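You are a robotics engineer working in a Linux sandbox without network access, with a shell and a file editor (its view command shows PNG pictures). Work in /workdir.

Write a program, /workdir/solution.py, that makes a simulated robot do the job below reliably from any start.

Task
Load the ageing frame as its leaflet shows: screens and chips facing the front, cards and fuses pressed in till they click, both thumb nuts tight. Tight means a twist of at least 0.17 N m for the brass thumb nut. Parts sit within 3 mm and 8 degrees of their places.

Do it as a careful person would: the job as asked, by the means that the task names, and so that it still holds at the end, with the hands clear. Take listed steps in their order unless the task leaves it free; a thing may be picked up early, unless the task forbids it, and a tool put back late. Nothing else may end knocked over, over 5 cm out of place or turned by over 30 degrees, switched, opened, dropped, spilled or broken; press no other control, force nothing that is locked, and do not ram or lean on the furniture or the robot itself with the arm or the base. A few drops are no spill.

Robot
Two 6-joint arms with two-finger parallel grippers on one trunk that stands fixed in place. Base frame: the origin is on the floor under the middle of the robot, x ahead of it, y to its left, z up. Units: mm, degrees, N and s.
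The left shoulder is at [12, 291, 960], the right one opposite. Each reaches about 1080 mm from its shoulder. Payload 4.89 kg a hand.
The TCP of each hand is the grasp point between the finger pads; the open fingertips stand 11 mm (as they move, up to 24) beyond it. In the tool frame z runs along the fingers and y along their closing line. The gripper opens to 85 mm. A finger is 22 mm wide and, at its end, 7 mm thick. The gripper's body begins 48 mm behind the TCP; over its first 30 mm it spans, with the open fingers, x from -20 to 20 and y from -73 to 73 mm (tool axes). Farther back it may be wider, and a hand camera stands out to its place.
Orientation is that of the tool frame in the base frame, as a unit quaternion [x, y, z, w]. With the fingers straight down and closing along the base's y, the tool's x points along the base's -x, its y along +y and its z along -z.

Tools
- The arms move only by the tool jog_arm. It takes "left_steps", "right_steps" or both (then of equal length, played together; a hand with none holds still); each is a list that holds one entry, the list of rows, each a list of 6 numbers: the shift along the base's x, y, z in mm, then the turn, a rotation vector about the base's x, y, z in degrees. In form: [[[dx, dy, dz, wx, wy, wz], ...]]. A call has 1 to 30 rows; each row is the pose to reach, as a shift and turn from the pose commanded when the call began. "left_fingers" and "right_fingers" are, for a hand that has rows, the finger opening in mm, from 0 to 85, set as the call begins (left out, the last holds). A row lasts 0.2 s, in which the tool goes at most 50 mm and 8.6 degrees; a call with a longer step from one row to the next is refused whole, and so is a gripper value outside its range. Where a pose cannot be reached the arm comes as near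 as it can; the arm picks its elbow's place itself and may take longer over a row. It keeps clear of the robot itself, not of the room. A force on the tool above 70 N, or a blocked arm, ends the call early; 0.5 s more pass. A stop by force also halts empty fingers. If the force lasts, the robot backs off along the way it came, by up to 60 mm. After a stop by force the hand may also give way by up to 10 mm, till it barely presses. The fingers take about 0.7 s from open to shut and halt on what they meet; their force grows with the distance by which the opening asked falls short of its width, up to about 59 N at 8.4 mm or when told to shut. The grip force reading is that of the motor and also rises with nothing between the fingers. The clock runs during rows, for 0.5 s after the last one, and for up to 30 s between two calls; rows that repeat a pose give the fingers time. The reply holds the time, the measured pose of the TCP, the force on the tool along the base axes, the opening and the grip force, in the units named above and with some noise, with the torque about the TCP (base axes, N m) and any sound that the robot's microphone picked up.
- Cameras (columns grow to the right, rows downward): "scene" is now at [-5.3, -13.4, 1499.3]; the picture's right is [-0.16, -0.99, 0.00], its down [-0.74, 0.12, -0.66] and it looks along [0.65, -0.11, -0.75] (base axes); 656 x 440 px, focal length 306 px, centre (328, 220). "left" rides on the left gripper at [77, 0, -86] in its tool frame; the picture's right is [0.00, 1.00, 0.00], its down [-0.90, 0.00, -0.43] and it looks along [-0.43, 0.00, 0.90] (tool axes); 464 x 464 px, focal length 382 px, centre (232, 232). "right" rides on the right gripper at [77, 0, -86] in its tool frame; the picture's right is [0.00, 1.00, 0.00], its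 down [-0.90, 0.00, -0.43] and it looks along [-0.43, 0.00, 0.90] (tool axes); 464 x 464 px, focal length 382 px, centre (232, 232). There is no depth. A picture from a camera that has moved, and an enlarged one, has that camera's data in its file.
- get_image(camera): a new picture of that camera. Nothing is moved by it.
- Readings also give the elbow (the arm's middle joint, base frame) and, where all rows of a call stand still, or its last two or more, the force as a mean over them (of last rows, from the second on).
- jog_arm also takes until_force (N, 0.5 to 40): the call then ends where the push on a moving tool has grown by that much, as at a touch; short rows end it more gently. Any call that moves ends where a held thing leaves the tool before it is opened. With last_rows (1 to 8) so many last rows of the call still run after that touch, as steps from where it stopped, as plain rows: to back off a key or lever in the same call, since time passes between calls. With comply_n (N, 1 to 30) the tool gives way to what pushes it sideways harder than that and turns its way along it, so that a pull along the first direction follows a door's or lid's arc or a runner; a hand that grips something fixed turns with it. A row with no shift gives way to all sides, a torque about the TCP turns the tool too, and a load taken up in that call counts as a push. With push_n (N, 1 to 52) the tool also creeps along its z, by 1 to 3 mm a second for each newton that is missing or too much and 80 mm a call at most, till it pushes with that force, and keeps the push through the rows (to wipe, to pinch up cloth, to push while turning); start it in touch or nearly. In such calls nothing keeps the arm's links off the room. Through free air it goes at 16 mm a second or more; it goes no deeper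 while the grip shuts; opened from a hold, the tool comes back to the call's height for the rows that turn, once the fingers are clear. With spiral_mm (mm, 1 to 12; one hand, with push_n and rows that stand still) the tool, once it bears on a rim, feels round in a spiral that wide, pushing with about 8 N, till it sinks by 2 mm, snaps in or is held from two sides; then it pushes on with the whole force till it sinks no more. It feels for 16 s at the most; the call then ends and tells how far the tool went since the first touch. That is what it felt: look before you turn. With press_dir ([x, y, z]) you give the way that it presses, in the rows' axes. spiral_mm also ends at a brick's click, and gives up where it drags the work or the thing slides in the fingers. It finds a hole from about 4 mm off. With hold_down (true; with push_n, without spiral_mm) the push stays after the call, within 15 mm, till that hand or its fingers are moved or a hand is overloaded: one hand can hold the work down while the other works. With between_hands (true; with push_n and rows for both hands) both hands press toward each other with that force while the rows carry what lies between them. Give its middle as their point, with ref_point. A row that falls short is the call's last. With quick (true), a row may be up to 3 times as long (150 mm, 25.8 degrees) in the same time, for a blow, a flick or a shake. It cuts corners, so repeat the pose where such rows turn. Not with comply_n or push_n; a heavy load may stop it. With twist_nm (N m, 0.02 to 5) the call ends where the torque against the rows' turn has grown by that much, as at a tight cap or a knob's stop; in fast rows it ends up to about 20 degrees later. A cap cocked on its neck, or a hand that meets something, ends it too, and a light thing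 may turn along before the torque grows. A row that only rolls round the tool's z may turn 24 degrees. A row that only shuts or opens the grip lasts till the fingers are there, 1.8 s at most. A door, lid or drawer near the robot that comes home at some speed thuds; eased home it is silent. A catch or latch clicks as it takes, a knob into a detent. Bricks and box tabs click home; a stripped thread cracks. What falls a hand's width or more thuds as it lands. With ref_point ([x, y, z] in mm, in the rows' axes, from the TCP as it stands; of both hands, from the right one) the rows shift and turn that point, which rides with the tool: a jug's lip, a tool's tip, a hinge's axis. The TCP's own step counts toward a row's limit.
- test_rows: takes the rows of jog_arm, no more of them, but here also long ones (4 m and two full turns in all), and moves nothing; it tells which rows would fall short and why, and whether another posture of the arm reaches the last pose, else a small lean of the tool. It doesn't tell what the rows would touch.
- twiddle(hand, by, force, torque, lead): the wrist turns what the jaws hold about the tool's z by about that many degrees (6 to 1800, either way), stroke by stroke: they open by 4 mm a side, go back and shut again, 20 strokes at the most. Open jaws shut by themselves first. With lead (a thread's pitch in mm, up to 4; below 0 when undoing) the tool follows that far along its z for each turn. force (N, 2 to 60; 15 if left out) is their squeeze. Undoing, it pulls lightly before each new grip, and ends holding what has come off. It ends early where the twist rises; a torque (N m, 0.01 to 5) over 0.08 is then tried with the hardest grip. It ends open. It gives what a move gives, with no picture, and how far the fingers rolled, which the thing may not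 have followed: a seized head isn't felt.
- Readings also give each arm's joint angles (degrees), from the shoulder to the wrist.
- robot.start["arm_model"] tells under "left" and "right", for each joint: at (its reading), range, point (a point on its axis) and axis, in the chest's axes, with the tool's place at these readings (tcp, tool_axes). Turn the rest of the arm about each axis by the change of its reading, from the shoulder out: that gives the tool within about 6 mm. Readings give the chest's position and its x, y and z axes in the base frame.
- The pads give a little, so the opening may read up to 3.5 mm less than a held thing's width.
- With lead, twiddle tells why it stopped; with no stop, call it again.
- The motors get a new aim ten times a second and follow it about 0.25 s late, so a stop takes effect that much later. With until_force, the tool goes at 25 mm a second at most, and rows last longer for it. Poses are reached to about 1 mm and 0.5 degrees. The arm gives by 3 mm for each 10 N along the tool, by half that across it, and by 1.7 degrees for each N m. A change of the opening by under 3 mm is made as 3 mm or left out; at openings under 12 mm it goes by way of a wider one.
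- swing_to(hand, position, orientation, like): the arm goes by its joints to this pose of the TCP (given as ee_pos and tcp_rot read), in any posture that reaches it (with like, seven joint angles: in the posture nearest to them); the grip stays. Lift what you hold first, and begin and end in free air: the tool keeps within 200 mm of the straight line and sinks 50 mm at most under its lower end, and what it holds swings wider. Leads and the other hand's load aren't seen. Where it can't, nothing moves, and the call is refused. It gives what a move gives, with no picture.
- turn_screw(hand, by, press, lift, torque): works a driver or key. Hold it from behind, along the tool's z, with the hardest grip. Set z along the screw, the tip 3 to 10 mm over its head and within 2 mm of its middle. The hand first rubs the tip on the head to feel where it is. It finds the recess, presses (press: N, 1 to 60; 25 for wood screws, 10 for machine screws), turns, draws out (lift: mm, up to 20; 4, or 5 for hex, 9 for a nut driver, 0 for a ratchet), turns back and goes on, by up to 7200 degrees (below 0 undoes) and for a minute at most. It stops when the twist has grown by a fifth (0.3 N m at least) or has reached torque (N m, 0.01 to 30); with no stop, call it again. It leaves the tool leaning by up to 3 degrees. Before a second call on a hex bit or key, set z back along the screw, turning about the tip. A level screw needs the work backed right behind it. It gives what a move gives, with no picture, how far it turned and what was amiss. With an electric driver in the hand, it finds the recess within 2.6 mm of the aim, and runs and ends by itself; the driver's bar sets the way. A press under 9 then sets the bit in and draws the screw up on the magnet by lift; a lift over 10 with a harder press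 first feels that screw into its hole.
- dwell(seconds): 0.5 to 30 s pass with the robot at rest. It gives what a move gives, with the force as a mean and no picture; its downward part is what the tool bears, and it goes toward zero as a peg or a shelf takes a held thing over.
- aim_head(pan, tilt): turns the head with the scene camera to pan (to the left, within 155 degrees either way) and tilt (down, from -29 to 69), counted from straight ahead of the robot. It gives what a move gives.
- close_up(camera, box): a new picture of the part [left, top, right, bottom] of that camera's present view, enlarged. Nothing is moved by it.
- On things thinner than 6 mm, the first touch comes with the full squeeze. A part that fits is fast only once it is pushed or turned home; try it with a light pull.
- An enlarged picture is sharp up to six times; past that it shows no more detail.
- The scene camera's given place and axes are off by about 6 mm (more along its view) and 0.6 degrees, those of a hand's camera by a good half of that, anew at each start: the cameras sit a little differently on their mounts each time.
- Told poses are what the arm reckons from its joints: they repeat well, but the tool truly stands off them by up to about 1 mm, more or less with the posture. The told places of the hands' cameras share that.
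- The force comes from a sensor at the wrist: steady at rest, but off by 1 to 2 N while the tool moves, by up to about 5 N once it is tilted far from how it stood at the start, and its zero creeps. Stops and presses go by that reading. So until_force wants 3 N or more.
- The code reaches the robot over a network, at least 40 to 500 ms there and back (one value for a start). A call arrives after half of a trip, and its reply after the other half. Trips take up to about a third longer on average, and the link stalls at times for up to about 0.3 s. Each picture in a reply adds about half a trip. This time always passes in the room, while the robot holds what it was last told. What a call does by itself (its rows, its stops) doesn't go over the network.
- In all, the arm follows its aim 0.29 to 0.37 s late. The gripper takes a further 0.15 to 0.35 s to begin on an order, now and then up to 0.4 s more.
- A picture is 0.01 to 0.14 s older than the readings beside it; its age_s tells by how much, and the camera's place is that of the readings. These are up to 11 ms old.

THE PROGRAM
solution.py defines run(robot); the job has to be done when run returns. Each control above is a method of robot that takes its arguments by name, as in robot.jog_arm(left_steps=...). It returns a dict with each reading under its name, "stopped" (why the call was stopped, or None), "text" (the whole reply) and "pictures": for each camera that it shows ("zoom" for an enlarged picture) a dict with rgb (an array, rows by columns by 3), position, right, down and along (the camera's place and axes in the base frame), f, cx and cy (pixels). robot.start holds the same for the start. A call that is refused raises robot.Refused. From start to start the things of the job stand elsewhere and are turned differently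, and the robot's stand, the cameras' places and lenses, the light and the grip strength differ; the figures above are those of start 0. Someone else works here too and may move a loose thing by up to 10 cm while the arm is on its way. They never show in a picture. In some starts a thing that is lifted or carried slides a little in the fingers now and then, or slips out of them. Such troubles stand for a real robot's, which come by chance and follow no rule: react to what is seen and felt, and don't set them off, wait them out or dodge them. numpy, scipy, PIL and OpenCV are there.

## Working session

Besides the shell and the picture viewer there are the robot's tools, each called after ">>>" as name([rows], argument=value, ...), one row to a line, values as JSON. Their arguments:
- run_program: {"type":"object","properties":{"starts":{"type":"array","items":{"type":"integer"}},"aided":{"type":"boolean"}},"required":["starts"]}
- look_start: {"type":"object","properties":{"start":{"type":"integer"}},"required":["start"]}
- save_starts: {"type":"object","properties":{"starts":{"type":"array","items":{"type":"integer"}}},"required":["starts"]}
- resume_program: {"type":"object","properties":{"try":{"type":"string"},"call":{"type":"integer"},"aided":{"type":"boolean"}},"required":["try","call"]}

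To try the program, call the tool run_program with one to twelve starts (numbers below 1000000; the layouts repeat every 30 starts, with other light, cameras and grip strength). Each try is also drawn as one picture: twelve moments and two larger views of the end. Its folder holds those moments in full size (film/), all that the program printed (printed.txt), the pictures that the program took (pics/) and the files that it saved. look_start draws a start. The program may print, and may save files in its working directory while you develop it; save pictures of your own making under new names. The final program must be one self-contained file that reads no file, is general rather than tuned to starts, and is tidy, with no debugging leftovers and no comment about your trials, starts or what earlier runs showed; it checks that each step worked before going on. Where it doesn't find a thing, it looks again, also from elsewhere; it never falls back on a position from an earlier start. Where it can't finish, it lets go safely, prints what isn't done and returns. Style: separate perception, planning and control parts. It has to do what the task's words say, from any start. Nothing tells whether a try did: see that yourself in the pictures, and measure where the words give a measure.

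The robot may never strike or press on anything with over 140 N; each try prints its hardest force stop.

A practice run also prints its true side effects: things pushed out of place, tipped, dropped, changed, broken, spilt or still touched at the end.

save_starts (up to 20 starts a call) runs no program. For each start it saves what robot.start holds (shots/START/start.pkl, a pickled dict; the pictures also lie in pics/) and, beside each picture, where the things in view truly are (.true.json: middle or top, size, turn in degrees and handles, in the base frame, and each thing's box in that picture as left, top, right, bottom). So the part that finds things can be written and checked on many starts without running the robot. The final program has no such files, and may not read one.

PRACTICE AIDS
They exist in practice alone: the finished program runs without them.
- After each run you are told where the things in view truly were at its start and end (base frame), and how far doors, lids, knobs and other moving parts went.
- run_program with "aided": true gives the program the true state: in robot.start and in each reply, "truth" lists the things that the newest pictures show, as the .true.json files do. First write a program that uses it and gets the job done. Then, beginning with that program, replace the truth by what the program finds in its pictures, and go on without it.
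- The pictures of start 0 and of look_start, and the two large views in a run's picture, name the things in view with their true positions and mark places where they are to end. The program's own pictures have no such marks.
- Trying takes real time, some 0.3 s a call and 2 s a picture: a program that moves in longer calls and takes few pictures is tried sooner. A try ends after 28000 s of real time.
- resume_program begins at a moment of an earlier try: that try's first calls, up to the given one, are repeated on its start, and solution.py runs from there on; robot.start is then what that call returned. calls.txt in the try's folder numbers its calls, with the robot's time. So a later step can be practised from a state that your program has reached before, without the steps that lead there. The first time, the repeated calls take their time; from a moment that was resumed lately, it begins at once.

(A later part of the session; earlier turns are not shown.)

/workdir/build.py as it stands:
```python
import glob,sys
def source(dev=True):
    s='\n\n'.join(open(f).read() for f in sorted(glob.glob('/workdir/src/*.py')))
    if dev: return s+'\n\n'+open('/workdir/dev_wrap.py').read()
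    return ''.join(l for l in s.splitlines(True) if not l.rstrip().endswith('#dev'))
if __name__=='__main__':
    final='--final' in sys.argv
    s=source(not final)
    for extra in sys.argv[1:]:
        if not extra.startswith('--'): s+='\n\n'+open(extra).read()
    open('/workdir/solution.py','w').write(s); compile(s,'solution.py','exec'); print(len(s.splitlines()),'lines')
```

```bash
cd /workdir && sed -n 325,400p runs/064_start1358/calls.txt | cut -c1-220; cat runs/064_start1358/printed.txt | head -40; cat off.py; cat tmp/res.py | head -60
```

```text
325 695.0 s jog_arm
326 696.4 s jog_arm
327 698.5 s jog_arm
328 701.2 s jog_arm
329 702.8 s jog_arm
330 704.3 s jog_arm
331 706.2 s jog_arm
332 719.8 s jog_arm
333 719.9 s close_up
334 722.9 s jog_arm
335 724.2 s jog_arm
336 725.6 s jog_arm
337 727.7 s jog_arm
338 729.9 s jog_arm
339 731.4 s jog_arm
340 733.2 s jog_arm
341 737.8 s jog_arm
342 737.9 s close_up
343 738.1 s close_up
344 742.7 s jog_arm
345 743.9 s jog_arm
346 745.9 s jog_arm
347 811.5 s twiddle
348 875.9 s twiddle
349 910.9 s twiddle
350 912.5 s jog_arm
351 914.4 s jog_arm
352 917.4 s jog_arm
353 917.5 s close_up
354 943.9 s jog_arm
355 944.0 s close_up
356 948.3 s jog_arm
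357 948.4 s close_up
358 982.0 s jog_arm
359 982.1 s close_up
360 985.7 s jog_arm
361 987.0 s jog_arm
362 989.2 s jog_arm
363 991.7 s jog_arm
364 993.3 s jog_arm
365 994.6 s jog_arm
366 996.6 s jog_arm
367 1026.2 s jog_arm
368 1027.7 s jog_arm
369 1027.8 s close_up
370 1032.1 s jog_arm
371 1032.2 s close_up
372 1064.1 s jog_arm
373 1064.2 s close_up
374 1067.3 s jog_arm
375 1068.7 s jog_arm
376 1070.0 s jog_arm
377 1072.0 s jog_arm
378 1074.4 s jog_arm
379 1076.0 s jog_arm
380 1078.0 s jog_arm
381 1079.9 s jog_arm
382 1093.4 s jog_arm
383 1096.1 s jog_arm
384 1096.2 s close_up
385 1100.5 s jog_arm
386 1100.6 s close_up
387 1136.0 s jog_arm
388 1136.1 s close_up
389 1139.2 s jog_arm
390 1140.6 s jog_arm
391 1141.9 s jog_arm
392 1143.3 s jog_arm
393 1145.4 s jog_arm
394 1147.8 s jog_arm
395 1149.1 s jog_arm
396 1151.1 s jog_arm
397 1153.0 s jog_arm
398 1159.8 s jog_arm
399 1160.0 s close_up
400 1161.2 s close_up
thumb nut 1: it slipped out of the fingers
thumb nut 1: the fingers didn't get hold of it
thumb nut 2: the fingers didn't get hold of it
thumb nut 2: the fingers didn't get hold of it
thumb nut 2: the fingers didn't get hold of it
thumb nut 2: the fingers didn't get hold of it
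thumb nut 2: the fingers didn't get hold of it
thumb nut 2: the fingers didn't get hold of it
thumb nut 2: the fingers didn't get hold of it
thumb nut 2: the fingers didn't get hold of it
thumb nut 2: the fingers didn't get hold of it
thumb nut 2: the fingers didn't get hold of it
thumb nut 2: the fingers didn't get hold of it
thumb nut 2: the grip doesn't suit
thumb nut 2: the fingers didn't get hold of it
thumb nut 2: the fingers didn't get hold of it
Stopped: thumb nut 2 couldn't be fitted
Not done: thumb nut 2, cradle 1, cradle 2, cradle 3, cradle 4, display 1, display 2, display 3, display 4
"""exec(open('off.py').read()): the program's names plus replay helpers."""
import sys; sys.path.insert(0,'/workdir')
import build,replay,dev
exec(build.source()); DEV['echo']=True
Logged=lambda r,*a:r
VIEWS={}
_look=Camera.look
def _spy(self,*a,**k):
    v=_look(self,*a,**k); VIEWS[self.link.robot.dev.get('n')]=v; DEV['n']=self.link.robot.dev.get('n'); return v
Camera.look=_spy
class Still:
    """A robot that stands at one call of a logged try."""
    def __init__(s,run): s.R=replay.replies(run); s.by={n:(name,kw,r) for n,name,kw,r in s.R}; s.start=replay.full(s.R[0][3]); s.dev={}
def view_at(still,job,n,cam,parts=1):
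    for k in sorted(still.by):
        if k<=n: job.link.readings.update(still.by[k][2])
    ps=[replay.picture(list(still.by[k][2]['pictures'].values())[0]) for k in range(n-parts+1,n+1)]
    return View(stitched(ps) if parts>1 else ps[0],cam.mount,[s for a in job.arms for s in a.solids()])
def station_of(run):
    """The station after its set-up in a logged try, and that try's calls."""
    e=DEV['echo']; DEV['echo']=False
    job=Job(replay.Replay(run)); job.station.set_up(); job.station.survey(); DEV['echo']=e
    return job.station, Still(run)
def seen(st,S,n,cam='right',parts=1):
    return view_at(S,st,n,st.scene if cam=='scene' else [c for c in st.cameras.values() if c.name==cam][0],parts)
def at(st,six): return st.bench.frame@nudge(np.array(six,float))
def dry(st,verbose=True):
    """Plans the whole job on the bench as known, as if every move worked."""
    import time,copy
    out=[]
    for seat in leaflet_steps():
        for _ in range(5):
            t=time.time(); m=st.planner.plan(seat); t=time.time()-t
            if m is None: print('  NONE',seat.name,[st.bench.local(x.middle).round() for x in st.bench.loose(seat.kind)]); break
            if verbose or not m.seat or m.cost>6: print(' ',seat.name,'seat' if m.seat else ('rest',show(st,m.target).round()),m.arm.side,_fmt(m.grip.label),round(m.cost,1),'from',st.bench.local(m.thing.middle).round(),f'{t:.1f}s')
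            m.thing.pose=m.target
            if m.seat: m.thing.fitted=True; break
def job_at(run,n):
    """The job with the state dumped at or before call n of a logged try, and that try's calls."""
    S=Still(run); job=Job(S); load_state(job,run,n)
    for k in sorted(S.by):
        if k<=n: job.station.link.readings.update(S.by[k][2])
    return job,job.station,S
def held_cases(pattern='*'):
    import glob,pickle
    kinds={k.name:k for k in KINDS}
    for f in sorted(glob.glob(f'/workdir/tmp/held_{pattern}.pkl')):
        for c in pickle.load(open(f,'rb')):
            c['kind']=kinds[c['kind']]; yield c
def views_of(c): return [View(replay.picture(p),m,bl,bi) for p,m,bl,bi in c['views']]
def crop(v,solids_list,points,size=400,cue=None):
    px=v.project(points); mid=(px.min(0)+px.max(0))/2; half=max(np.ptp(px,axis=0).max()*.65,30); k=size/(2*half)
    src=np.clip(v.rgb*min(3,150/np.percentile(v.rgb,70)),0,255) if cue is None else np.dstack([np.clip(cue*255,0,255)]*3)
    M=np.array([[k,0,size/2-k*mid[0]],[0,k,size/2-k*mid[1]]])
    im=cv2.warpAffine(src.astype(np.uint8),M,(size,size),flags=cv2.INTER_CUBIC)
    for solids,col in solids_list:
        for s in solids:
            cv2.polylines(im,[np.round((np.clip(v.hull(s)[1],-3000,3000)*k+M[:,2])*16).astype(np.int32)],True,col,1,cv2.LINE_AA,4)
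    return im
def drop_cases(runs='026',kind=None):
    import glob,pickle
    kinds={k.name:k for k in KINDS}
    for r in runs.split(','):
        for f in sorted(glob.glob(f'/workdir/runs/{r}_start*/cases.pkl')):
            run=f.split('/')[-2].replace('_start',':')
            for c in pickle.load(open(f,'rb')):
                if kind is None or any(k in c['kind'] for k in kind.split(',')):
                    c['kind']=kinds[c['kind']]; c['run']=run; yield c
def drop_views(c):
    job,st,S=job_at(c['run'],c['state']); V=[]
    for n,cam in c['views']:
        v=seen(st,S,n,cam); b=st.arms[cam=='left'].bias; v.told=b@v.told; v.pose=b@v.pose; V.append(v)
    return job,st,S,V
def grid(ims,cols,name='tmp/a.png'):
    from PIL import Image
    ims=list(ims); ims+=[ims[0]*0]*(-len(ims)%cols)
    Image.fromarray(np.vstack([np.hstack(ims[k:k+cols]) for k in range(0,len(ims),cols)])).save(name)
def label(im,text):
    cv2.putText(im,text,(3,13),cv2.FONT_HERSHEY_SIMPLEX,.45,(255,255,0),1,cv2.LINE_AA); return im
def which(robot, cands):
    import glob
    best = []
    for run, n in cands:
        r, _, s = run.partition(':')
        with open(glob.glob(f'/workdir/runs/{int(r):03d}_start{s}')[0] + '/replies.pkl', 'rb') as f:
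            acc = {}
            while True:
                k, _, _, rep = pickle.load(f); acc.update(rep)
                if k == n: break
        key = lambda r: np.array(r['right_ee_pos'] if 'right_ee_pos' in robot.start else list(r['pictures'].values())[0]['position'])
        best.append((length(key(acc) - key(robot.start)), run, n))
    assert min(best)[0] < 2, (best, list(robot.start))
    return min(best)[1:]
def run(robot):
    run, n = which(robot, CANDS)
    job = resumed(robot, run, n)
    b = job.station.bench
    b.fuse_rack = b.ground @ shift(200, -88)
    for t in b.loose(FUSE): t.studied = False
    job.seats = job.seats[:UPTO]
    job.ROUNDS = 1
    try: job.run()
    except (Trouble, robot.Refused) as trouble: log('STOPPED', str(trouble))
CANDS = [('21:3', 273), ('21:11', 200), ('21:15', 217), ('21:2', 223), ('19:1', 246), ('21:8', 286)]
UPTO = 9
```

```bash
cd /workdir && cat src/74_station.py src/70_control.py; cat dev_wrap.py
```

```text
class Station:
    """The robot at the bench: it takes its hands about, and keeps what is known of the bench up to date."""

    def __init__(self, robot):
        self.link = Link(robot)
        self.arms = [Arm(self.link, side) for side in ("right", "left")]
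        self.scene = Camera(self.link, "scene", self.arms)
        self.cameras = {arm: Camera(self.link, arm.side, self.arms, arm) for arm in self.arms}
        self.bench = self.planner = None

    def travel(self, arm, pose, opening=None, load=(), but=(), stride=45.0):
        """Takes a hand to a pose, over whatever is in the way; a load is carried low. Tells whether it arrived."""
        carrying = hand_solids(arm.width) + list(load) + ([] if opening is None else hand_solids(opening))
        obstacles = self.bench.obstacles(but, unknown=True) if self.bench else []
        route = find_route(arm.chain, arm.pose, pose, carrying, obstacles, BENCH_HEIGHT + (0 if load else 70))
        if route is None:
            log('NO ROUTE', arm.side, pose[:3, 3])  #dev
            return False
        up, across, down = paced(route[0], 20.0), paced(route[1], stride), paced(route[2], 20.0)
        if opening and clearance(carried(arm.pose, hand_solids(opening)), obstacles) < 10 and opening > arm.width + 3:
            return arm.follow(up) and arm.follow(across + across[-1:] + down, opening)
        return arm.follow(up + up[-1:] + across + across[-1:] + down, opening)

    def park(self, arms):
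        for arm in arms:
            pose = shift(380, np.copysign(400, arm.chain.points[0, 1]), 1100) @ FINGERS_DOWN
            if length(step_between(arm.pose, pose)) > 10 and not self.travel(arm, pose):
                arm.move(raised(arm.pose, 80), 15)
                self.travel(arm, pose)

    def call_up(self, arm):
        """Makes an arm ready for work, with the other one out of its way."""
        self.park([other for other in self.arms if other is not arm])
        if self.cameras[arm].mount is None:
            fit = self.calibrate(arm, self.socket_views(arm), (1, 1, 0.7, 0.15))
            arm.bias = self.bench.frame @ inverse(fit.pose)

    def socket_views(self, arm):
        """Pictures of the frame's sockets from several sides."""
        camera, frame, views = self.cameras[arm], self.bench.frame, []
        for x, spin, least_lean, distance in ((-70, 0, 0, 200), (80, 0, 0, 200), (6, 90, 0, 250), (6, 180, 25, 210),
                                              (-70, 180, 0, 200), (80, 180, 0, 200)):
            for lean in range(least_lean, 41, 10):
                pose = viewpoint(arm.chain, camera.seat, carry(frame, (x, 43, 0)), yaw_of(frame) + spin, lean, distance)
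                if arm.chain.solve(pose) is not None and self.travel(arm, pose, WIDE_OPEN):
                    views.append(camera.look())
                    break
        return views

    def calibrate(self, arm, views, frame_spread):
        """Finds the place of an arm's camera, and the frame as that arm reckons."""
        hiding = carried(self.bench.frame, STUDS) + [solid for thing in self.bench.things for solid in thing.solids()]
        fit, self.cameras[arm].mount = calibrate_on_frame(views, self.bench.frame, frame_spread, (4, 0.5), hiding)
        log('calibrated', arm.side, fit.pose[:3, 3], yaw_of(fit.pose), fit.values, fit.support)  #dev
        return fit

    def feel_top(self, arm, spot):
        """Height of a surface, by a light touch with the shut fingers; None if it isn't near where it was seen."""
        tool = spot @ FINGERS_DOWN @ shift(z=-tip_reach(0))
        if not self.travel(arm, raised(tool, 40), 0):
            return None
        arm.set_fingers(0)
        touched = arm.feel(raised(tool, 6), 4, 4.0) or arm.feel(raised(tool, -4), 4, 1.0)
        if touched:
            arm.press(6)
        off = arm.pose[2, 3] - tool[2, 3]
        log('feel top', touched, off)  #dev
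        arm.move(raised(arm.pose, 30), 8)
        return spot[2, 3] + off if touched and abs(off) < 2.5 else None

    def set_up(self):
        """Finds the frame. Where that fails, the head turns to look again."""
        pan, tilt = self.link.readings["head pan, tilt"]
        for aside in (0, 10, -25, 35, -60):
            self.park(self.arms)
            if aside:
                self.scene.aim(pan + aside, tilt)
            if self.locate_frame():
                return
        raise Trouble("the frame wasn't found")

    def locate_frame(self):
        """Finds the frame, first with the scene camera and then with a hand's, and calibrates both on it."""
        arm, view = self.arms[0], self.scene.look()
        ahead = view.on_plane(view.centre, BENCH_HEIGHT + FRAME_HEIGHT)
        frame, _ = find_frame([view], ahead, 399, range(-90, 91, 3), 3.0)
        view = self.scene.look(carry(frame, FRAME_BODY), 1.25)
        rough, score = find_frame([view], frame[:3, 3], 24, yaw_of(frame) + np.arange(-4, 4.1), 1.5)
        log('frame', rough[:3, 3], yaw_of(rough), score)  #dev
        if score < 0.5:
            return False
        self.bench = bench = Bench(rough)
        self.planner = Planner(bench, self.arms)
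        self.cameras[arm].mount = None
        views = self.socket_views(arm)
        if len(views) < 2:
            return False
        bench.frame, _ = find_frame(views, rough[:3, 3], 39, yaw_of(rough) + np.arange(-2, 2.1), 1.5)
        fit = self.calibrate(arm, views, (10, 10, 3, 1.5))
        if fit.support < 0.6:
            return False
        bench.frame = fit.pose
        top = self.feel_top(arm, bench.frame @ shift(0, -45))
        if top is not None:
            bench.frame = raised(bench.frame, top - bench.frame[2, 3])
            bench.frame = self.calibrate(arm, views, (3, 3, 0.05, 1.0)).pose
        apart = (bench.frame - rough)[:3, 3] @ view.told[:3, :3]
        _, self.scene.mount = calibrate_on_frame([view], bench.frame, (0.01,) * 4, (6, 0.6),
                                                 carried(bench.frame, STUDS), apart)
        return True

    def survey(self):
        """Finds the loose parts anew with the scene camera, and those that it misses with a hand's."""
        self.park(self.arms)
        bench = self.bench
        view = self.scene.look(carry(bench.ground, bench.AREA), tiles=2)
        if bench.leaflet is None:
            bench.leaflet = find_leaflet(view, bench)
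        bench.update(view, [kind for kind in KINDS if kind is not FUSE])
        if bench.fuse_rack is None:
            self.locate_fuse_rack(view)
        bench.update(view, [FUSE])
        self.search(view)
        bench.surveyed = True

    def locate_fuse_rack(self, view):
        """Looks closely at the places where the scene camera shows something like the fuses' rack."""
        bench = self.bench
        for rough in fuse_rack_candidates(view, bench):
            views = []
            for spins in ((0, 180), (90, -90)):
                camera = self.look_at(rough[:3, 3], 230, spins)
                if camera:
                    views.append(camera.look())
            fit, holders = refine_fuse_rack(views, rough, bench.obstacles())
            log('rack', bench.local(fit.pose[:3, 3]), fit.values, fit.support, holders)  #dev
            if fit.support + 0.1 * holders > 1.0:
                bench.fuse_rack = fit.pose
                return

    def look_at(self, point, distance, spins=(0, 90, -90, 180)):
        """Brings a hand's camera to bear on a point, and gives that camera, or None."""
        seats = {arm: camera.seat for arm, camera in self.cameras.items()}
        for arm, pose in self.planner.lookouts(point, distance, spins, seats):
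            self.call_up(arm)
            if self.travel(arm, pose, WIDE_OPEN):
                return self.cameras[arm]
        return None

    def search(self, overview):
        """Looks for missing parts with a hand's camera: at what an overview shows, where they were, then all over.

        It goes over the bench from three sides, as a thin part doesn't show from its edge.
        """
        bench = self.bench
        self.follow_up(overview)
        while bench.lost:
            thing = bench.lost.pop()
            if thing.kind in bench.missing():
                bench.things.append(thing)
                self.study(thing)
        spots = list(carry(bench.ground, box((-260, -20, 220), (-110, 110), [0])))
        if bench.last_loss is not None:
            spots.append(np.r_[bench.last_loss[:2], bench.height])
            spots.sort(key=lambda spot: length(spot - bench.last_loss))
        for spins, spot in itertools.product(((0, 90, -90, 180), (90, -90, 180), (180, -90, 90)), spots):
            if not bench.missing():
                break
            log('search', [kind.name for kind in bench.missing()], bench.local(spot))  #dev
            camera = self.look_at(spot, 380, spins)
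            if camera:
                view = camera.look(tiles=2)
                bench.update(view, bench.missing())
                self.follow_up(view)

    def follow_up(self, view):
        """Studies the parts that have just turned up, and then any patch of a missing part's colour."""
        bench = self.bench
        near = bench.frame[:3, 3] if bench.last_loss is None else bench.last_loss
        for thing in [thing for thing in bench.things if thing.doubtful and thing.kind is not FUSE]:
            self.study(thing)
        for kind in bench.missing():
            for spot in sorted(traces(view, kind, bench), key=lambda spot: length(spot - near))[:3]:
                thing = Thing(kind, shift(*spot - kind.centre))
                log('trace', kind.name, bench.local(spot))  #dev
                if kind in bench.missing() and not bench.is_decoy(thing):
                    bench.things.append(thing)
                    self.study(thing)

    def study(self, thing):
        """Looks at a part from several sides till its pose is beyond doubt, whichever way it lies."""
        bench, kind = self.bench, thing.kind
        views, fit = [], Fit(None, thing.pose)
        for spins in ((0, 180), (90, -90), (180, 0), (-90, 90)):
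            pose = fit.pose if fit.support > 0.45 else thing.pose
            spot, reach = carry(pose, kind.centre), kind.span + 35
            camera = self.look_at(spot, 380 if kind is BAR else 215, spins)
            if camera is None:
                continue
            views.append(camera.look(surroundings(Thing(kind, pose), 20) if fit.support > 0.8
                                     else spot + reach * np.r_[np.eye(3), -np.eye(3)]))
            if len(views) > 1:
                fit = any_pose(views, kind, pose, bench.obstacles([thing]), bench.of_colour(kind.cue, thing))
                log('study', kind.name, len(views), show(self, fit.pose), fit.support, fit.count, truth_off(self, Thing(kind, fit.pose)))  #dev
            enough = 0.8 if len(views) > 2 else 0.88 if kind is DISPLAY else 0.95
            nothing_there = len(views) == 3 and not fit.count
            if fit.support > enough or nothing_there:
                break
        if fit.support > 0.7:
            thing.pose, thing.views, thing.doubtful = bench.settled(kind, fit.pose, thing), views, False
        else:
            bench.dismiss(thing)
            for view in views:
                bench.add_new(view, kind)

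    def inspect(self, camera, thing):
        """Takes a close picture of a part and corrects its pose by it. Tells whether it lies as was thought."""
        bench, kind = self.bench, thing.kind
        view = camera.look(surroundings(thing, 16))
        hiding = bench.obstacles([thing])
        fit = resting_pose([view], kind, thing.pose, hiding)
        log('inspect', kind.name, len(thing.views), show(self, fit.pose), 'moved', step_between(thing.pose, fit.pose), fit.support, fit.count)  #dev
        if fit.support < 0.45 and fit.count > 20:
            bench.lose(thing)
            bench.update(camera.look(tiles=2))
            return False
        if thing.views:
            together = resting_pose([view] + thing.views, kind, thing.pose, hiding)
            log('  together', step_between(thing.pose, together.pose), together.support, together.count)  #dev
            moved = length(carry(fit.pose, kind.middle) - thing.middle)
            thing.doubtful = together.support < 0.75 * fit.support or moved > 3
            fit = together
        else:
            turned_round = length(step_between(thing.pose, fit.pose)[3:]) > 90
            thing.doubtful = turned_round or fit.support < (0.65 if kind in (BAR, DISPLAY) else 0.87)
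        if thing.doubtful:
            thing.views = []
        else:
            thing.pose = bench.settled(kind, fit.pose, thing)
            bench.note_holder(thing)
        return not thing.doubtful

    def check_seat(self, camera, thing):
        """Fits a part, in a new close picture, near the pose where it should sit."""
        return seated_pose(camera.look(surroundings(thing, 16)), thing.kind, thing.pose, self.bench.obstacles([thing]))

    def review(self, seats):
        """Looks the filled seats over, closely where there is a doubt. Empties those whose part is out of place.

        Which way a card faces shows only from its front or back.
        """
        bench = self.bench
        self.park(self.arms)
        overview = self.scene.look(bench.over_frame, 1.1)
        for seat, thing in [(seat, seat.thing) for seat in seats if seat.thing]:
            fit = seated_pose(overview, thing.kind, thing.pose, bench.obstacles([thing]))
            log('review', seat.name, step_between(thing.pose, fit.pose), fit.support, fit.count)  #dev
            for spins in ((90, -90), (-90, 90)) if thing.kind in CARDS else ((0, 180), (90, -90), (180, 0)):
                if fit.support > 0.45 and sits_at(thing.pose, fit.pose):
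                    break
                camera = self.look_at(thing.middle, 220, spins)
                if camera:
                    fit = self.check_seat(camera, thing)
                    log('  closely', step_between(thing.pose, fit.pose), fit.support, fit.count)  #dev
            if fit.count > 20 and not (fit.support > 0.45 and sits_at(thing.pose, fit.pose)):
                print(f"{seat.name}: it is out of place")
                seat.thing = None
                bench.lose(thing)
# ======================================================================================================
# Control
# ======================================================================================================

class Trouble(Exception):
    """Something that the job can't get past."""


class Mishap(Exception):
    """A move went wrong, or doesn't suit any more; the job looks again and plans anew."""


class Link:
    """The robot's controls, with its newest readings. clicked tells that a catch was heard to take, and still holds."""

    def __init__(self, robot):
        self.robot, self.readings = robot, dict(robot.start)
        self.clicked = False

    def call(self, control, **arguments):
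        try:
            reply = getattr(self.robot, control)(**arguments)
        except self.robot.Refused as refusal:
            raise Mishap(f"a call was refused ({refusal})") from refusal
        self.readings.update(reply)
        heard = " ".join(line for line in reply["text"].splitlines() if line.startswith("heard"))
        for sound in re.findall("snap|click|pop", heard):
            self.clicked = sound != "pop"
        return reply


class Arm:
    """One arm. bias corrects its told poses, so that both arms agree on where the frame is."""

    RUN_UP = np.array([3.0, 3.0, 3.0, 1.2, 1.2, 1.2])

    def __init__(self, link, side):
        self.link, self.side = link, side
        self.chain = Chain(link.readings, side)
        self.bias = np.eye(4)
        self.bumps = 0

    def reading(self, name):
        return np.array(self.link.readings[f"{self.side}_{name}"], float)

    @property
    def pose(self):
        pose = shift(*self.reading("ee_pos"))
        pose[:3, :3] = Rotation.from_quat(self.reading("tcp_rot")).as_matrix()
        return self.bias @ pose

    @property
    def width(self):
        return float(self.reading("grip_width"))

    def solids(self):
        joints = self.reading("joint angles")[self.chain.used]
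        return carried(self.pose, hand_solids(self.width)) + self.chain.solids(joints)

    def play(self, poses, opening=None, **options):
        """Runs through poses, one row each, and gives the last reply."""
        if opening is not None:
            options[f"{self.side}_fingers"] = round(float(np.clip(opening, 0, WIDE_OPEN)), 1)
        origin = self.pose
        poses = paced([origin, poses[0]], 48.0, 8.4)[:-1] + poses
        for first in range(0, len(poses), 30):
            part = poses[first:first + 30]
            rows = [step_between(origin, pose).round(3).tolist() for pose in part]
            reply = self.link.call("jog_arm", **{f"{self.side}_steps": [rows]}, **options)
            origin = part[-1]
            if reply["stopped"] or length(step_between(self.pose, origin)) > 20:
                break
        return reply

    def follow(self, poses, opening=None):
        """Runs through poses in free air. Tells whether it arrived."""
        reply = self.play(poses + poses[-1:], opening)
        if reply["stopped"] and "left the tool" not in reply["stopped"]:
            self.bumps += 1
            if self.bumps > 3:
                raise Trouble("the arm keeps running into something")
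        return not reply["stopped"] and length(step_between(self.pose, poses[-1])) < 5.0

    def move(self, pose, stride, opening=None):
        return self.follow(paced([self.pose, pose], stride), opening)

    def settle(self, pose):
        """Comes to a pose as exactly as it can.

        The arm skips or rounds very short steps, so it takes a run-up; and it stops with some scatter, so that later
        misses are made up for only in part.
        """
        for share in (1, 1 / 2, 1 / 3):
            aim = stepped(self.pose, share * step_between(self.pose, pose))
            self.follow(paced([self.pose, stepped(aim, self.RUN_UP)], 8.0) + [aim])
            miss = step_between(self.pose, pose)
            log('settle', miss)  #dev
            if length(miss[:2]) < 0.3 and length(miss[3:]) < 0.4:
                break

    def feel(self, pose, force, stride):
        """Moves straight to a pose, but stops at a touch. Tells whether it was stopped."""
        return bool(self.play(paced([self.pose, pose], stride), until_force=force)["stopped"])

    def shove(self, force, travel):
        """Pushes straight down till the force is reached, on something that may give by so much.

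        The arm gives more along the tool than across it, so its aim leans a little the way of the tool.
        """
        along = self.pose[:3, 2]
        way = -Z - 0.5 * along * along[2]
        self.feel(shift(*way / -way[2] * (max(travel, 0) + force / 2 + 4)) @ self.pose, force, force / 16)

    def press(self, force, **options):
        """Pushes straight down with a force. The push stays till ease is called."""
        self.play([self.pose] * 4, push_n=force, press_dir=[0, 0, -1], **options)

    def ease(self):
        """Takes a push back."""
        for _ in range(3):
            if self.reading("ft_force")[2] > 5.0:
                self.press(2)

    def twiddle(self, by, torque, lead):
        return self.link.call("twiddle", hand=self.side, by=by, force=20, torque=torque, lead=lead)

    def set_fingers(self, opening):
        self.play([self.pose], opening)
        return self.width


class Camera:
    """The scene camera, or the one on an arm. mount corrects its told place."""

    def __init__(self, link, name, arms, arm=None):
        self.link, self.name, self.arms, self.arm = link, name, arms, arm
        self.whole = View(link.readings["pictures"][name])
        self.seat = inverse(arm.pose) @ self.whole.told if arm else self.whole.told
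        self.mount = None

    def aim(self, pan, tilt):
        """Turns the head, which bears the scene camera."""
        self.link.call("aim_head", pan=pan, tilt=tilt)
        self.seat = self.look().told

    def look(self, points=None, margin=1.0, tiles=1):
        """A new picture. With points it is enlarged round them; it may be put together from tiles x tiles."""
        pose = self.arm.pose @ self.seat if self.arm else self.seat
        size, zoom, middle = self.whole.size, 1.0, self.whole.centre
        if points is not None:
            pixels = self.whole.project(points, pose if self.mount is None else pose @ self.mount) + 0.5
            zoom = min(6.0 / tiles, float(np.min(size / (margin * np.ptp(pixels, axis=0) + 1))))
            middle = (pixels.min(0) + pixels.max(0)) / 2
        if max(zoom, 1.0) * tiles < 1.15:
            picture = self.link.call("get_image", camera=self.name)["pictures"][self.name]
        else:
            extent = size / max(zoom, 1.0)
            corner = np.clip(middle - extent / 2, 0, size - extent)
            boxes = [np.r_[corner + extent * cell / tiles, corner + extent * np.add(cell, 1) / tiles]
                     for cell in itertools.product(range(tiles), repeat=2)]
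            picture = stitched([self.link.call("close_up", camera=self.name, box=each.round(3).tolist())
                                ["pictures"]["zoom"] for each in boxes])
        return View(picture, self.mount, [solid for arm in self.arms for solid in arm.solids()],
                    self.arm.bias if self.arm else None)
import pickle, time, os, sys, traceback
np.set_printoptions(precision=2, suppress=True, linewidth=200)
DEV = {'n': 0, 't': 0.0, 'file': None, 'echo': False}
def _fmt(a):
    if isinstance(a, (float, np.floating)): return f'{a:.2f}'
    if isinstance(a, dict): return '{' + ', '.join(f'{k}:{_fmt(v)}' for k, v in a.items()) + '}'
    if isinstance(a, (list, tuple)): return '(' + ', '.join(_fmt(v) for v in a) + ')'
    return str(a)
def log(*a):
    line = f"[{DEV['n']} {DEV['t']:.0f}s] " + ' '.join(_fmt(x) for x in a)
    if DEV['echo']: print(line)
    elif DEV['file']: DEV['file'].write(line + '\n'); DEV['file'].flush()
def _bare(r):
    r = dict(r); r['pictures'] = {k: {a: b for a, b in p.items() if a != 'rgb'} for k, p in (r.get('pictures') or {}).items()}
    return r
def show(station, p):
    q = inverse(station.bench.frame) @ p
    return np.r_[q[:3, 3], rotvec_of(q)]
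def truth_near(station, thing):
    T = [t for t in station.link.readings.get('truth', []) if length(np.array(t['centre']) - thing.middle) < 32 and thing.kind.name.split()[-1] in t['name']]
    return [(station.bench.local(t['centre']), t['foot_top_z'], t['yaw'], t['tilt']) for t in T]
def truth_off(station, thing):
    k = thing.kind; pts = np.concatenate(k.bulk); mid = carry(thing.pose, (pts.min(0) + pts.max(0)) / 2)
    T = [t for t in station.link.readings.get('truth', []) if k.name.split()[-1] in t['name'] and length(np.array(t['centre']) - mid) < 22]
    return [(((np.array(t['centre']) - mid) @ thing.pose[:3, :3]).round(1), t['tilt'], round(tilt_of(thing.pose)), t['foot_top_z']) for t in T[:1]]
_SKIP = ('time_s', 'left_', 'right_', 'chest', 'head pan')
class Logged:
    def __init__(self, robot, first=0):
        self.robot, self.start, self.Refused = robot, robot.start, robot.Refused
        DEV['n'] = first; DEV['file'] = open('log.txt', 'w'); self.out = open('replies.pkl', 'wb')
        pickle.dump((first, 'start', {}, _bare(robot.start)), self.out)
    def __getattr__(self, name):
        def call(**kw):
            try: r = getattr(self.robot, name)(**kw)
            except self.Refused as e:
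                log('REFUSED', name, e); raise
            DEV['n'] += 1; DEV['t'] = r.get('time_s', DEV['t'])
            pickle.dump((DEV['n'], name, kw, _bare(r)), self.out); self.out.flush()
            words = ' | '.join(l for l in r['text'].splitlines() if l.strip() and not l.startswith(_SKIP) and 'joints allow' not in l).replace('the force on the tool changed by as much as was asked; the commanded pose now lies on the row\'s line, as far along as the tool got', 'touch')
            if name not in ('get_image', 'close_up'):
                side = kw.get('hand') or ('left' if 'left_steps' in kw else 'right')
                opts = {k: v for k, v in kw.items() if not k.endswith('_steps')}
                rows = kw.get(side + '_steps', [[]])[0]
                log('  >', name, side[0], len(rows), opts, np.array(r[side + '_ee_pos']), 'F', np.array(r[side + '_ft_force']), 'M', np.array(r[side + '_moment']), 'w', r[side + '_grip_width'], 'g', r[side + '_gripper_force'], words[:400])
            return r
        return call
def dump_state(job):
    st, b = job.station, job.station.bench
    if not DEV['file'] or b is None: return
    state = dict(frame=b.frame, rack=b.fuse_rack, leaflet=b.leaflet, holders=[(k.name, p) for k, p in b.holders], surveyed=b.surveyed,
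                 things=[(t.kind.name, t.pose, t.fitted, not t.doubtful) for t in b.things],
                 seats=[None if s.thing is None else b.things.index(s.thing) for s in job.seats],
                 cams=[(c.mount, c.seat) for c in [st.scene] + list(st.cameras.values())], bias=[a.bias for a in st.arms])
    with open('states.pkl', 'ab') as f: pickle.dump((DEV['n'], state), f)
def states_of(run):
    import glob
    r, _, s = str(run).partition(':'); out = {}
    with open(glob.glob(f'/workdir/runs/{int(r):03d}_start{s or "*"}')[0] + '/states.pkl', 'rb') as f:
        while True:
            try: n, state = pickle.load(f); out[n] = state
            except EOFError: return out
def load_state(job, run, n):
    states = states_of(run); state = states[max(k for k in states if k <= n)]
    st = job.station; kinds = {k.name: k for k in KINDS}
    b = st.bench = Bench(state['frame']); st.planner = Planner(b, st.arms)
    b.fuse_rack, b.leaflet, b.surveyed = state['rack'], state['leaflet'], state['surveyed']
    b.holders = [(kinds[k], p) for k, p in state['holders']]
    for k, p, fitted, studied in state['things']:
        t = Thing(kinds[k], p); t.fitted, t.doubtful = fitted, t.lies and not studied; b.things.append(t)
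    for s, k in zip(job.seats, state['seats']): s.thing = None if k is None else b.things[k]
    for c, (mount, seat) in zip([st.scene] + list(st.cameras.values()), state['cams']): c.mount, c.seat = mount, seat
    for a, bias in zip(st.arms, state['bias']): a.bias = bias
def resumed(robot, run, n):
    import glob, json
    from PIL import Image
    r, _, s = str(run).partition(':'); folder = glob.glob(f'/workdir/runs/{int(r):03d}_start{s or "*"}')[0]
    first = pickle.load(open(folder + '/replies.pkl', 'rb'))[3]
    start = dict(first)
    with open(folder + '/replies.pkl', 'rb') as f:
        while True:
            k, _, _, rep = pickle.load(f); start.update(rep)
            if k >= n: break
    start.update({k: v for k, v in robot.start.items() if k not in ('pictures', 'arm_model')})
    start['pictures'] = {k: dict(p, rgb=np.full((440, 656, 3) if k == 'scene' else (464, 464, 3), 128, np.uint8)) for k, p in first['pictures'].items()}
    robot = Logged(robot, n); robot.start = start
    job = Job(robot); load_state(job, run, n)
    return job
Thing.cramped = False
```

```bash
cd /workdir && grep -n "MOVE" runs/065_start1358/log.txt | cut -c1-220 | sed -n 10,22p; cat build.py; grep -n "NUT" src/*.py | cut -c1-200
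```

```text
450:[261 526s] MOVE fuse 4 seat right ((0, 0, 14), 180, 0, 4, , , 0.00) 0.28 from [ 200.27  -37.14  -22.97    0.02   -0.42 -179.98]
505:[288 576s] MOVE clamp bar seat right ((0, 0, 1), 0, 0, 5, , , 0.00) 1.01 from [ -3.76 129.55 -28.     0.    -0.     3.35]
542:[312 624s] MOVE thumb nut 1 seat right ((0, 0, 4.50), 30, 0, 5, , , 0.00) 0.05 from [ -40.7  -153.57  -28.     -0.      0.     45.28]
577:[335 826s] MOVE thumb nut 2 seat right ((0, 0, 4.50), 0, 0, 5, , , 0.00) 0.04 from [  71.47 -156.99  -28.     -0.      0.     45.31]
616:[360 1030s] MOVE cradle 1 seat right ((0, 0, 9), 0, 0, 4, , , 0.00) 0.36 from [-250.39  142.39  -28.     -0.      0.     -4.9 ]
653:[383 1075s] MOVE cradle 2 seat right ((0, 0, 9), 0, 0, 4, , , 0.00) 0.39 from [-262.93   82.53  -28.     -0.      0.     -5.97]
690:[406 1118s] MOVE cradle 3 seat right ((0, 0, 9), 0, 0, 4, , , 0.00) 0.31 from [-237.41   28.75  -28.     -0.     -0.      9.35]
729:[430 1162s] MOVE cradle 4 seat left ((0, 0, 9), 0, 0, 4, , , 0.00) 4.29 from [-258.76  275.83  -28.     -0.      0.    147.27]
774:[467 1239s] MOVE display 1 seat right ((2, 0, 38), 0, 0, 5.50, , , 0.00) 0.54 from [-238.1  -136.44  -23.88    2.38   -0.05    0.06]
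810:[491 1289s] MOVE display 2 seat right ((2, 0, 38), 0, 0, 5.50, , , 0.00) 0.61 from [-238.15 -101.94  -23.85    2.94   -0.04    0.08]
844:[514 1331s] MOVE display 3 seat right ((2, 0, 38), 0, 0, 5.50, , , 0.00) 0.62 from [-238.01  -67.59  -23.82    3.41   -0.02    0.11]
881:[538 1376s] MOVE display 4 seat right ((2, 0, 38), 0, 0, 5.50, , , 0.00) 0.69 from [-238.53  -33.21  -23.78    3.9    -0.03    0.12]
import glob,sys
def source(dev=True):
    s='\n\n'.join(open(f).read() for f in sorted(glob.glob('/workdir/src/*.py')))
    if dev: return s+'\n\n'+open('/workdir/dev_wrap.py').read()
    return ''.join(l for l in s.splitlines(True) if not l.rstrip().endswith('#dev'))
if __name__=='__main__':
    final='--final' in sys.argv
    s=source(not final)
    for extra in sys.argv[1:]:
        if not extra.startswith('--'): s+='\n\n'+open(extra).read()
    open('/workdir/solution.py','w').write(s); compile(s,'solution.py','exec'); print(len(s.splitlines()),'lines')
src/20_kit.py:94:NUT = Kind("thumb nut", "brass", 2, [cylinder(0, 0, 11.9, (4, 14), 14)], bulk=[block(0, 0, 22, 22, (0, 14))],
src/20_kit.py:104:KINDS = (PATTERN_CARD, DRIVER_CARD, FUSE, BAR, NUT, CRADLE, DISPLAY)
src/20_kit.py:124:        spins = {FUSE: (0, 180), BAR: (0, 180), NUT: range(0, 360, 45)}.get(self.kind, (0,))
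src/20_kit.py:136:            + [Seat(f"thumb nut {k}", NUT, (x, CARD_ROW, 53.0), 10.0) for k, x in enumerate(STUD_COLUMNS, 1)]
src/40_finding.py:228:    if kind is NUT:
src/45_bench.py:33:SETTLING_ANGLES = {FUSE: 8.0, DISPLAY: 4.0, BAR: 15.0, CRADLE: 5.0, NUT: 12.0}
src/45_bench.py:109:        if kind is NUT:
src/52_grips.py:83:    NUT: [Grip((0, 0, 4.5), spin, 0, 0, 23, 5) for spin in range(0, 360, 30)],
src/52_grips.py:104:    NUT: [Grip((0, 0, 9), spin, lean, 0.5 if lean % 90 else 4, 23, 4, 2.0)
src/57_planner.py:94:        if kind in (CRADLE, BAR, NUT):
src/57_planner.py:142:                slant = 1 - abs(pose[2, 2 if kind in (BAR, NUT) else 1])
src/76_trip.py:183:        drive = self.push_in if self.seat.clicks else self.screw_down if self.kind is NUT else self.slip_in
```

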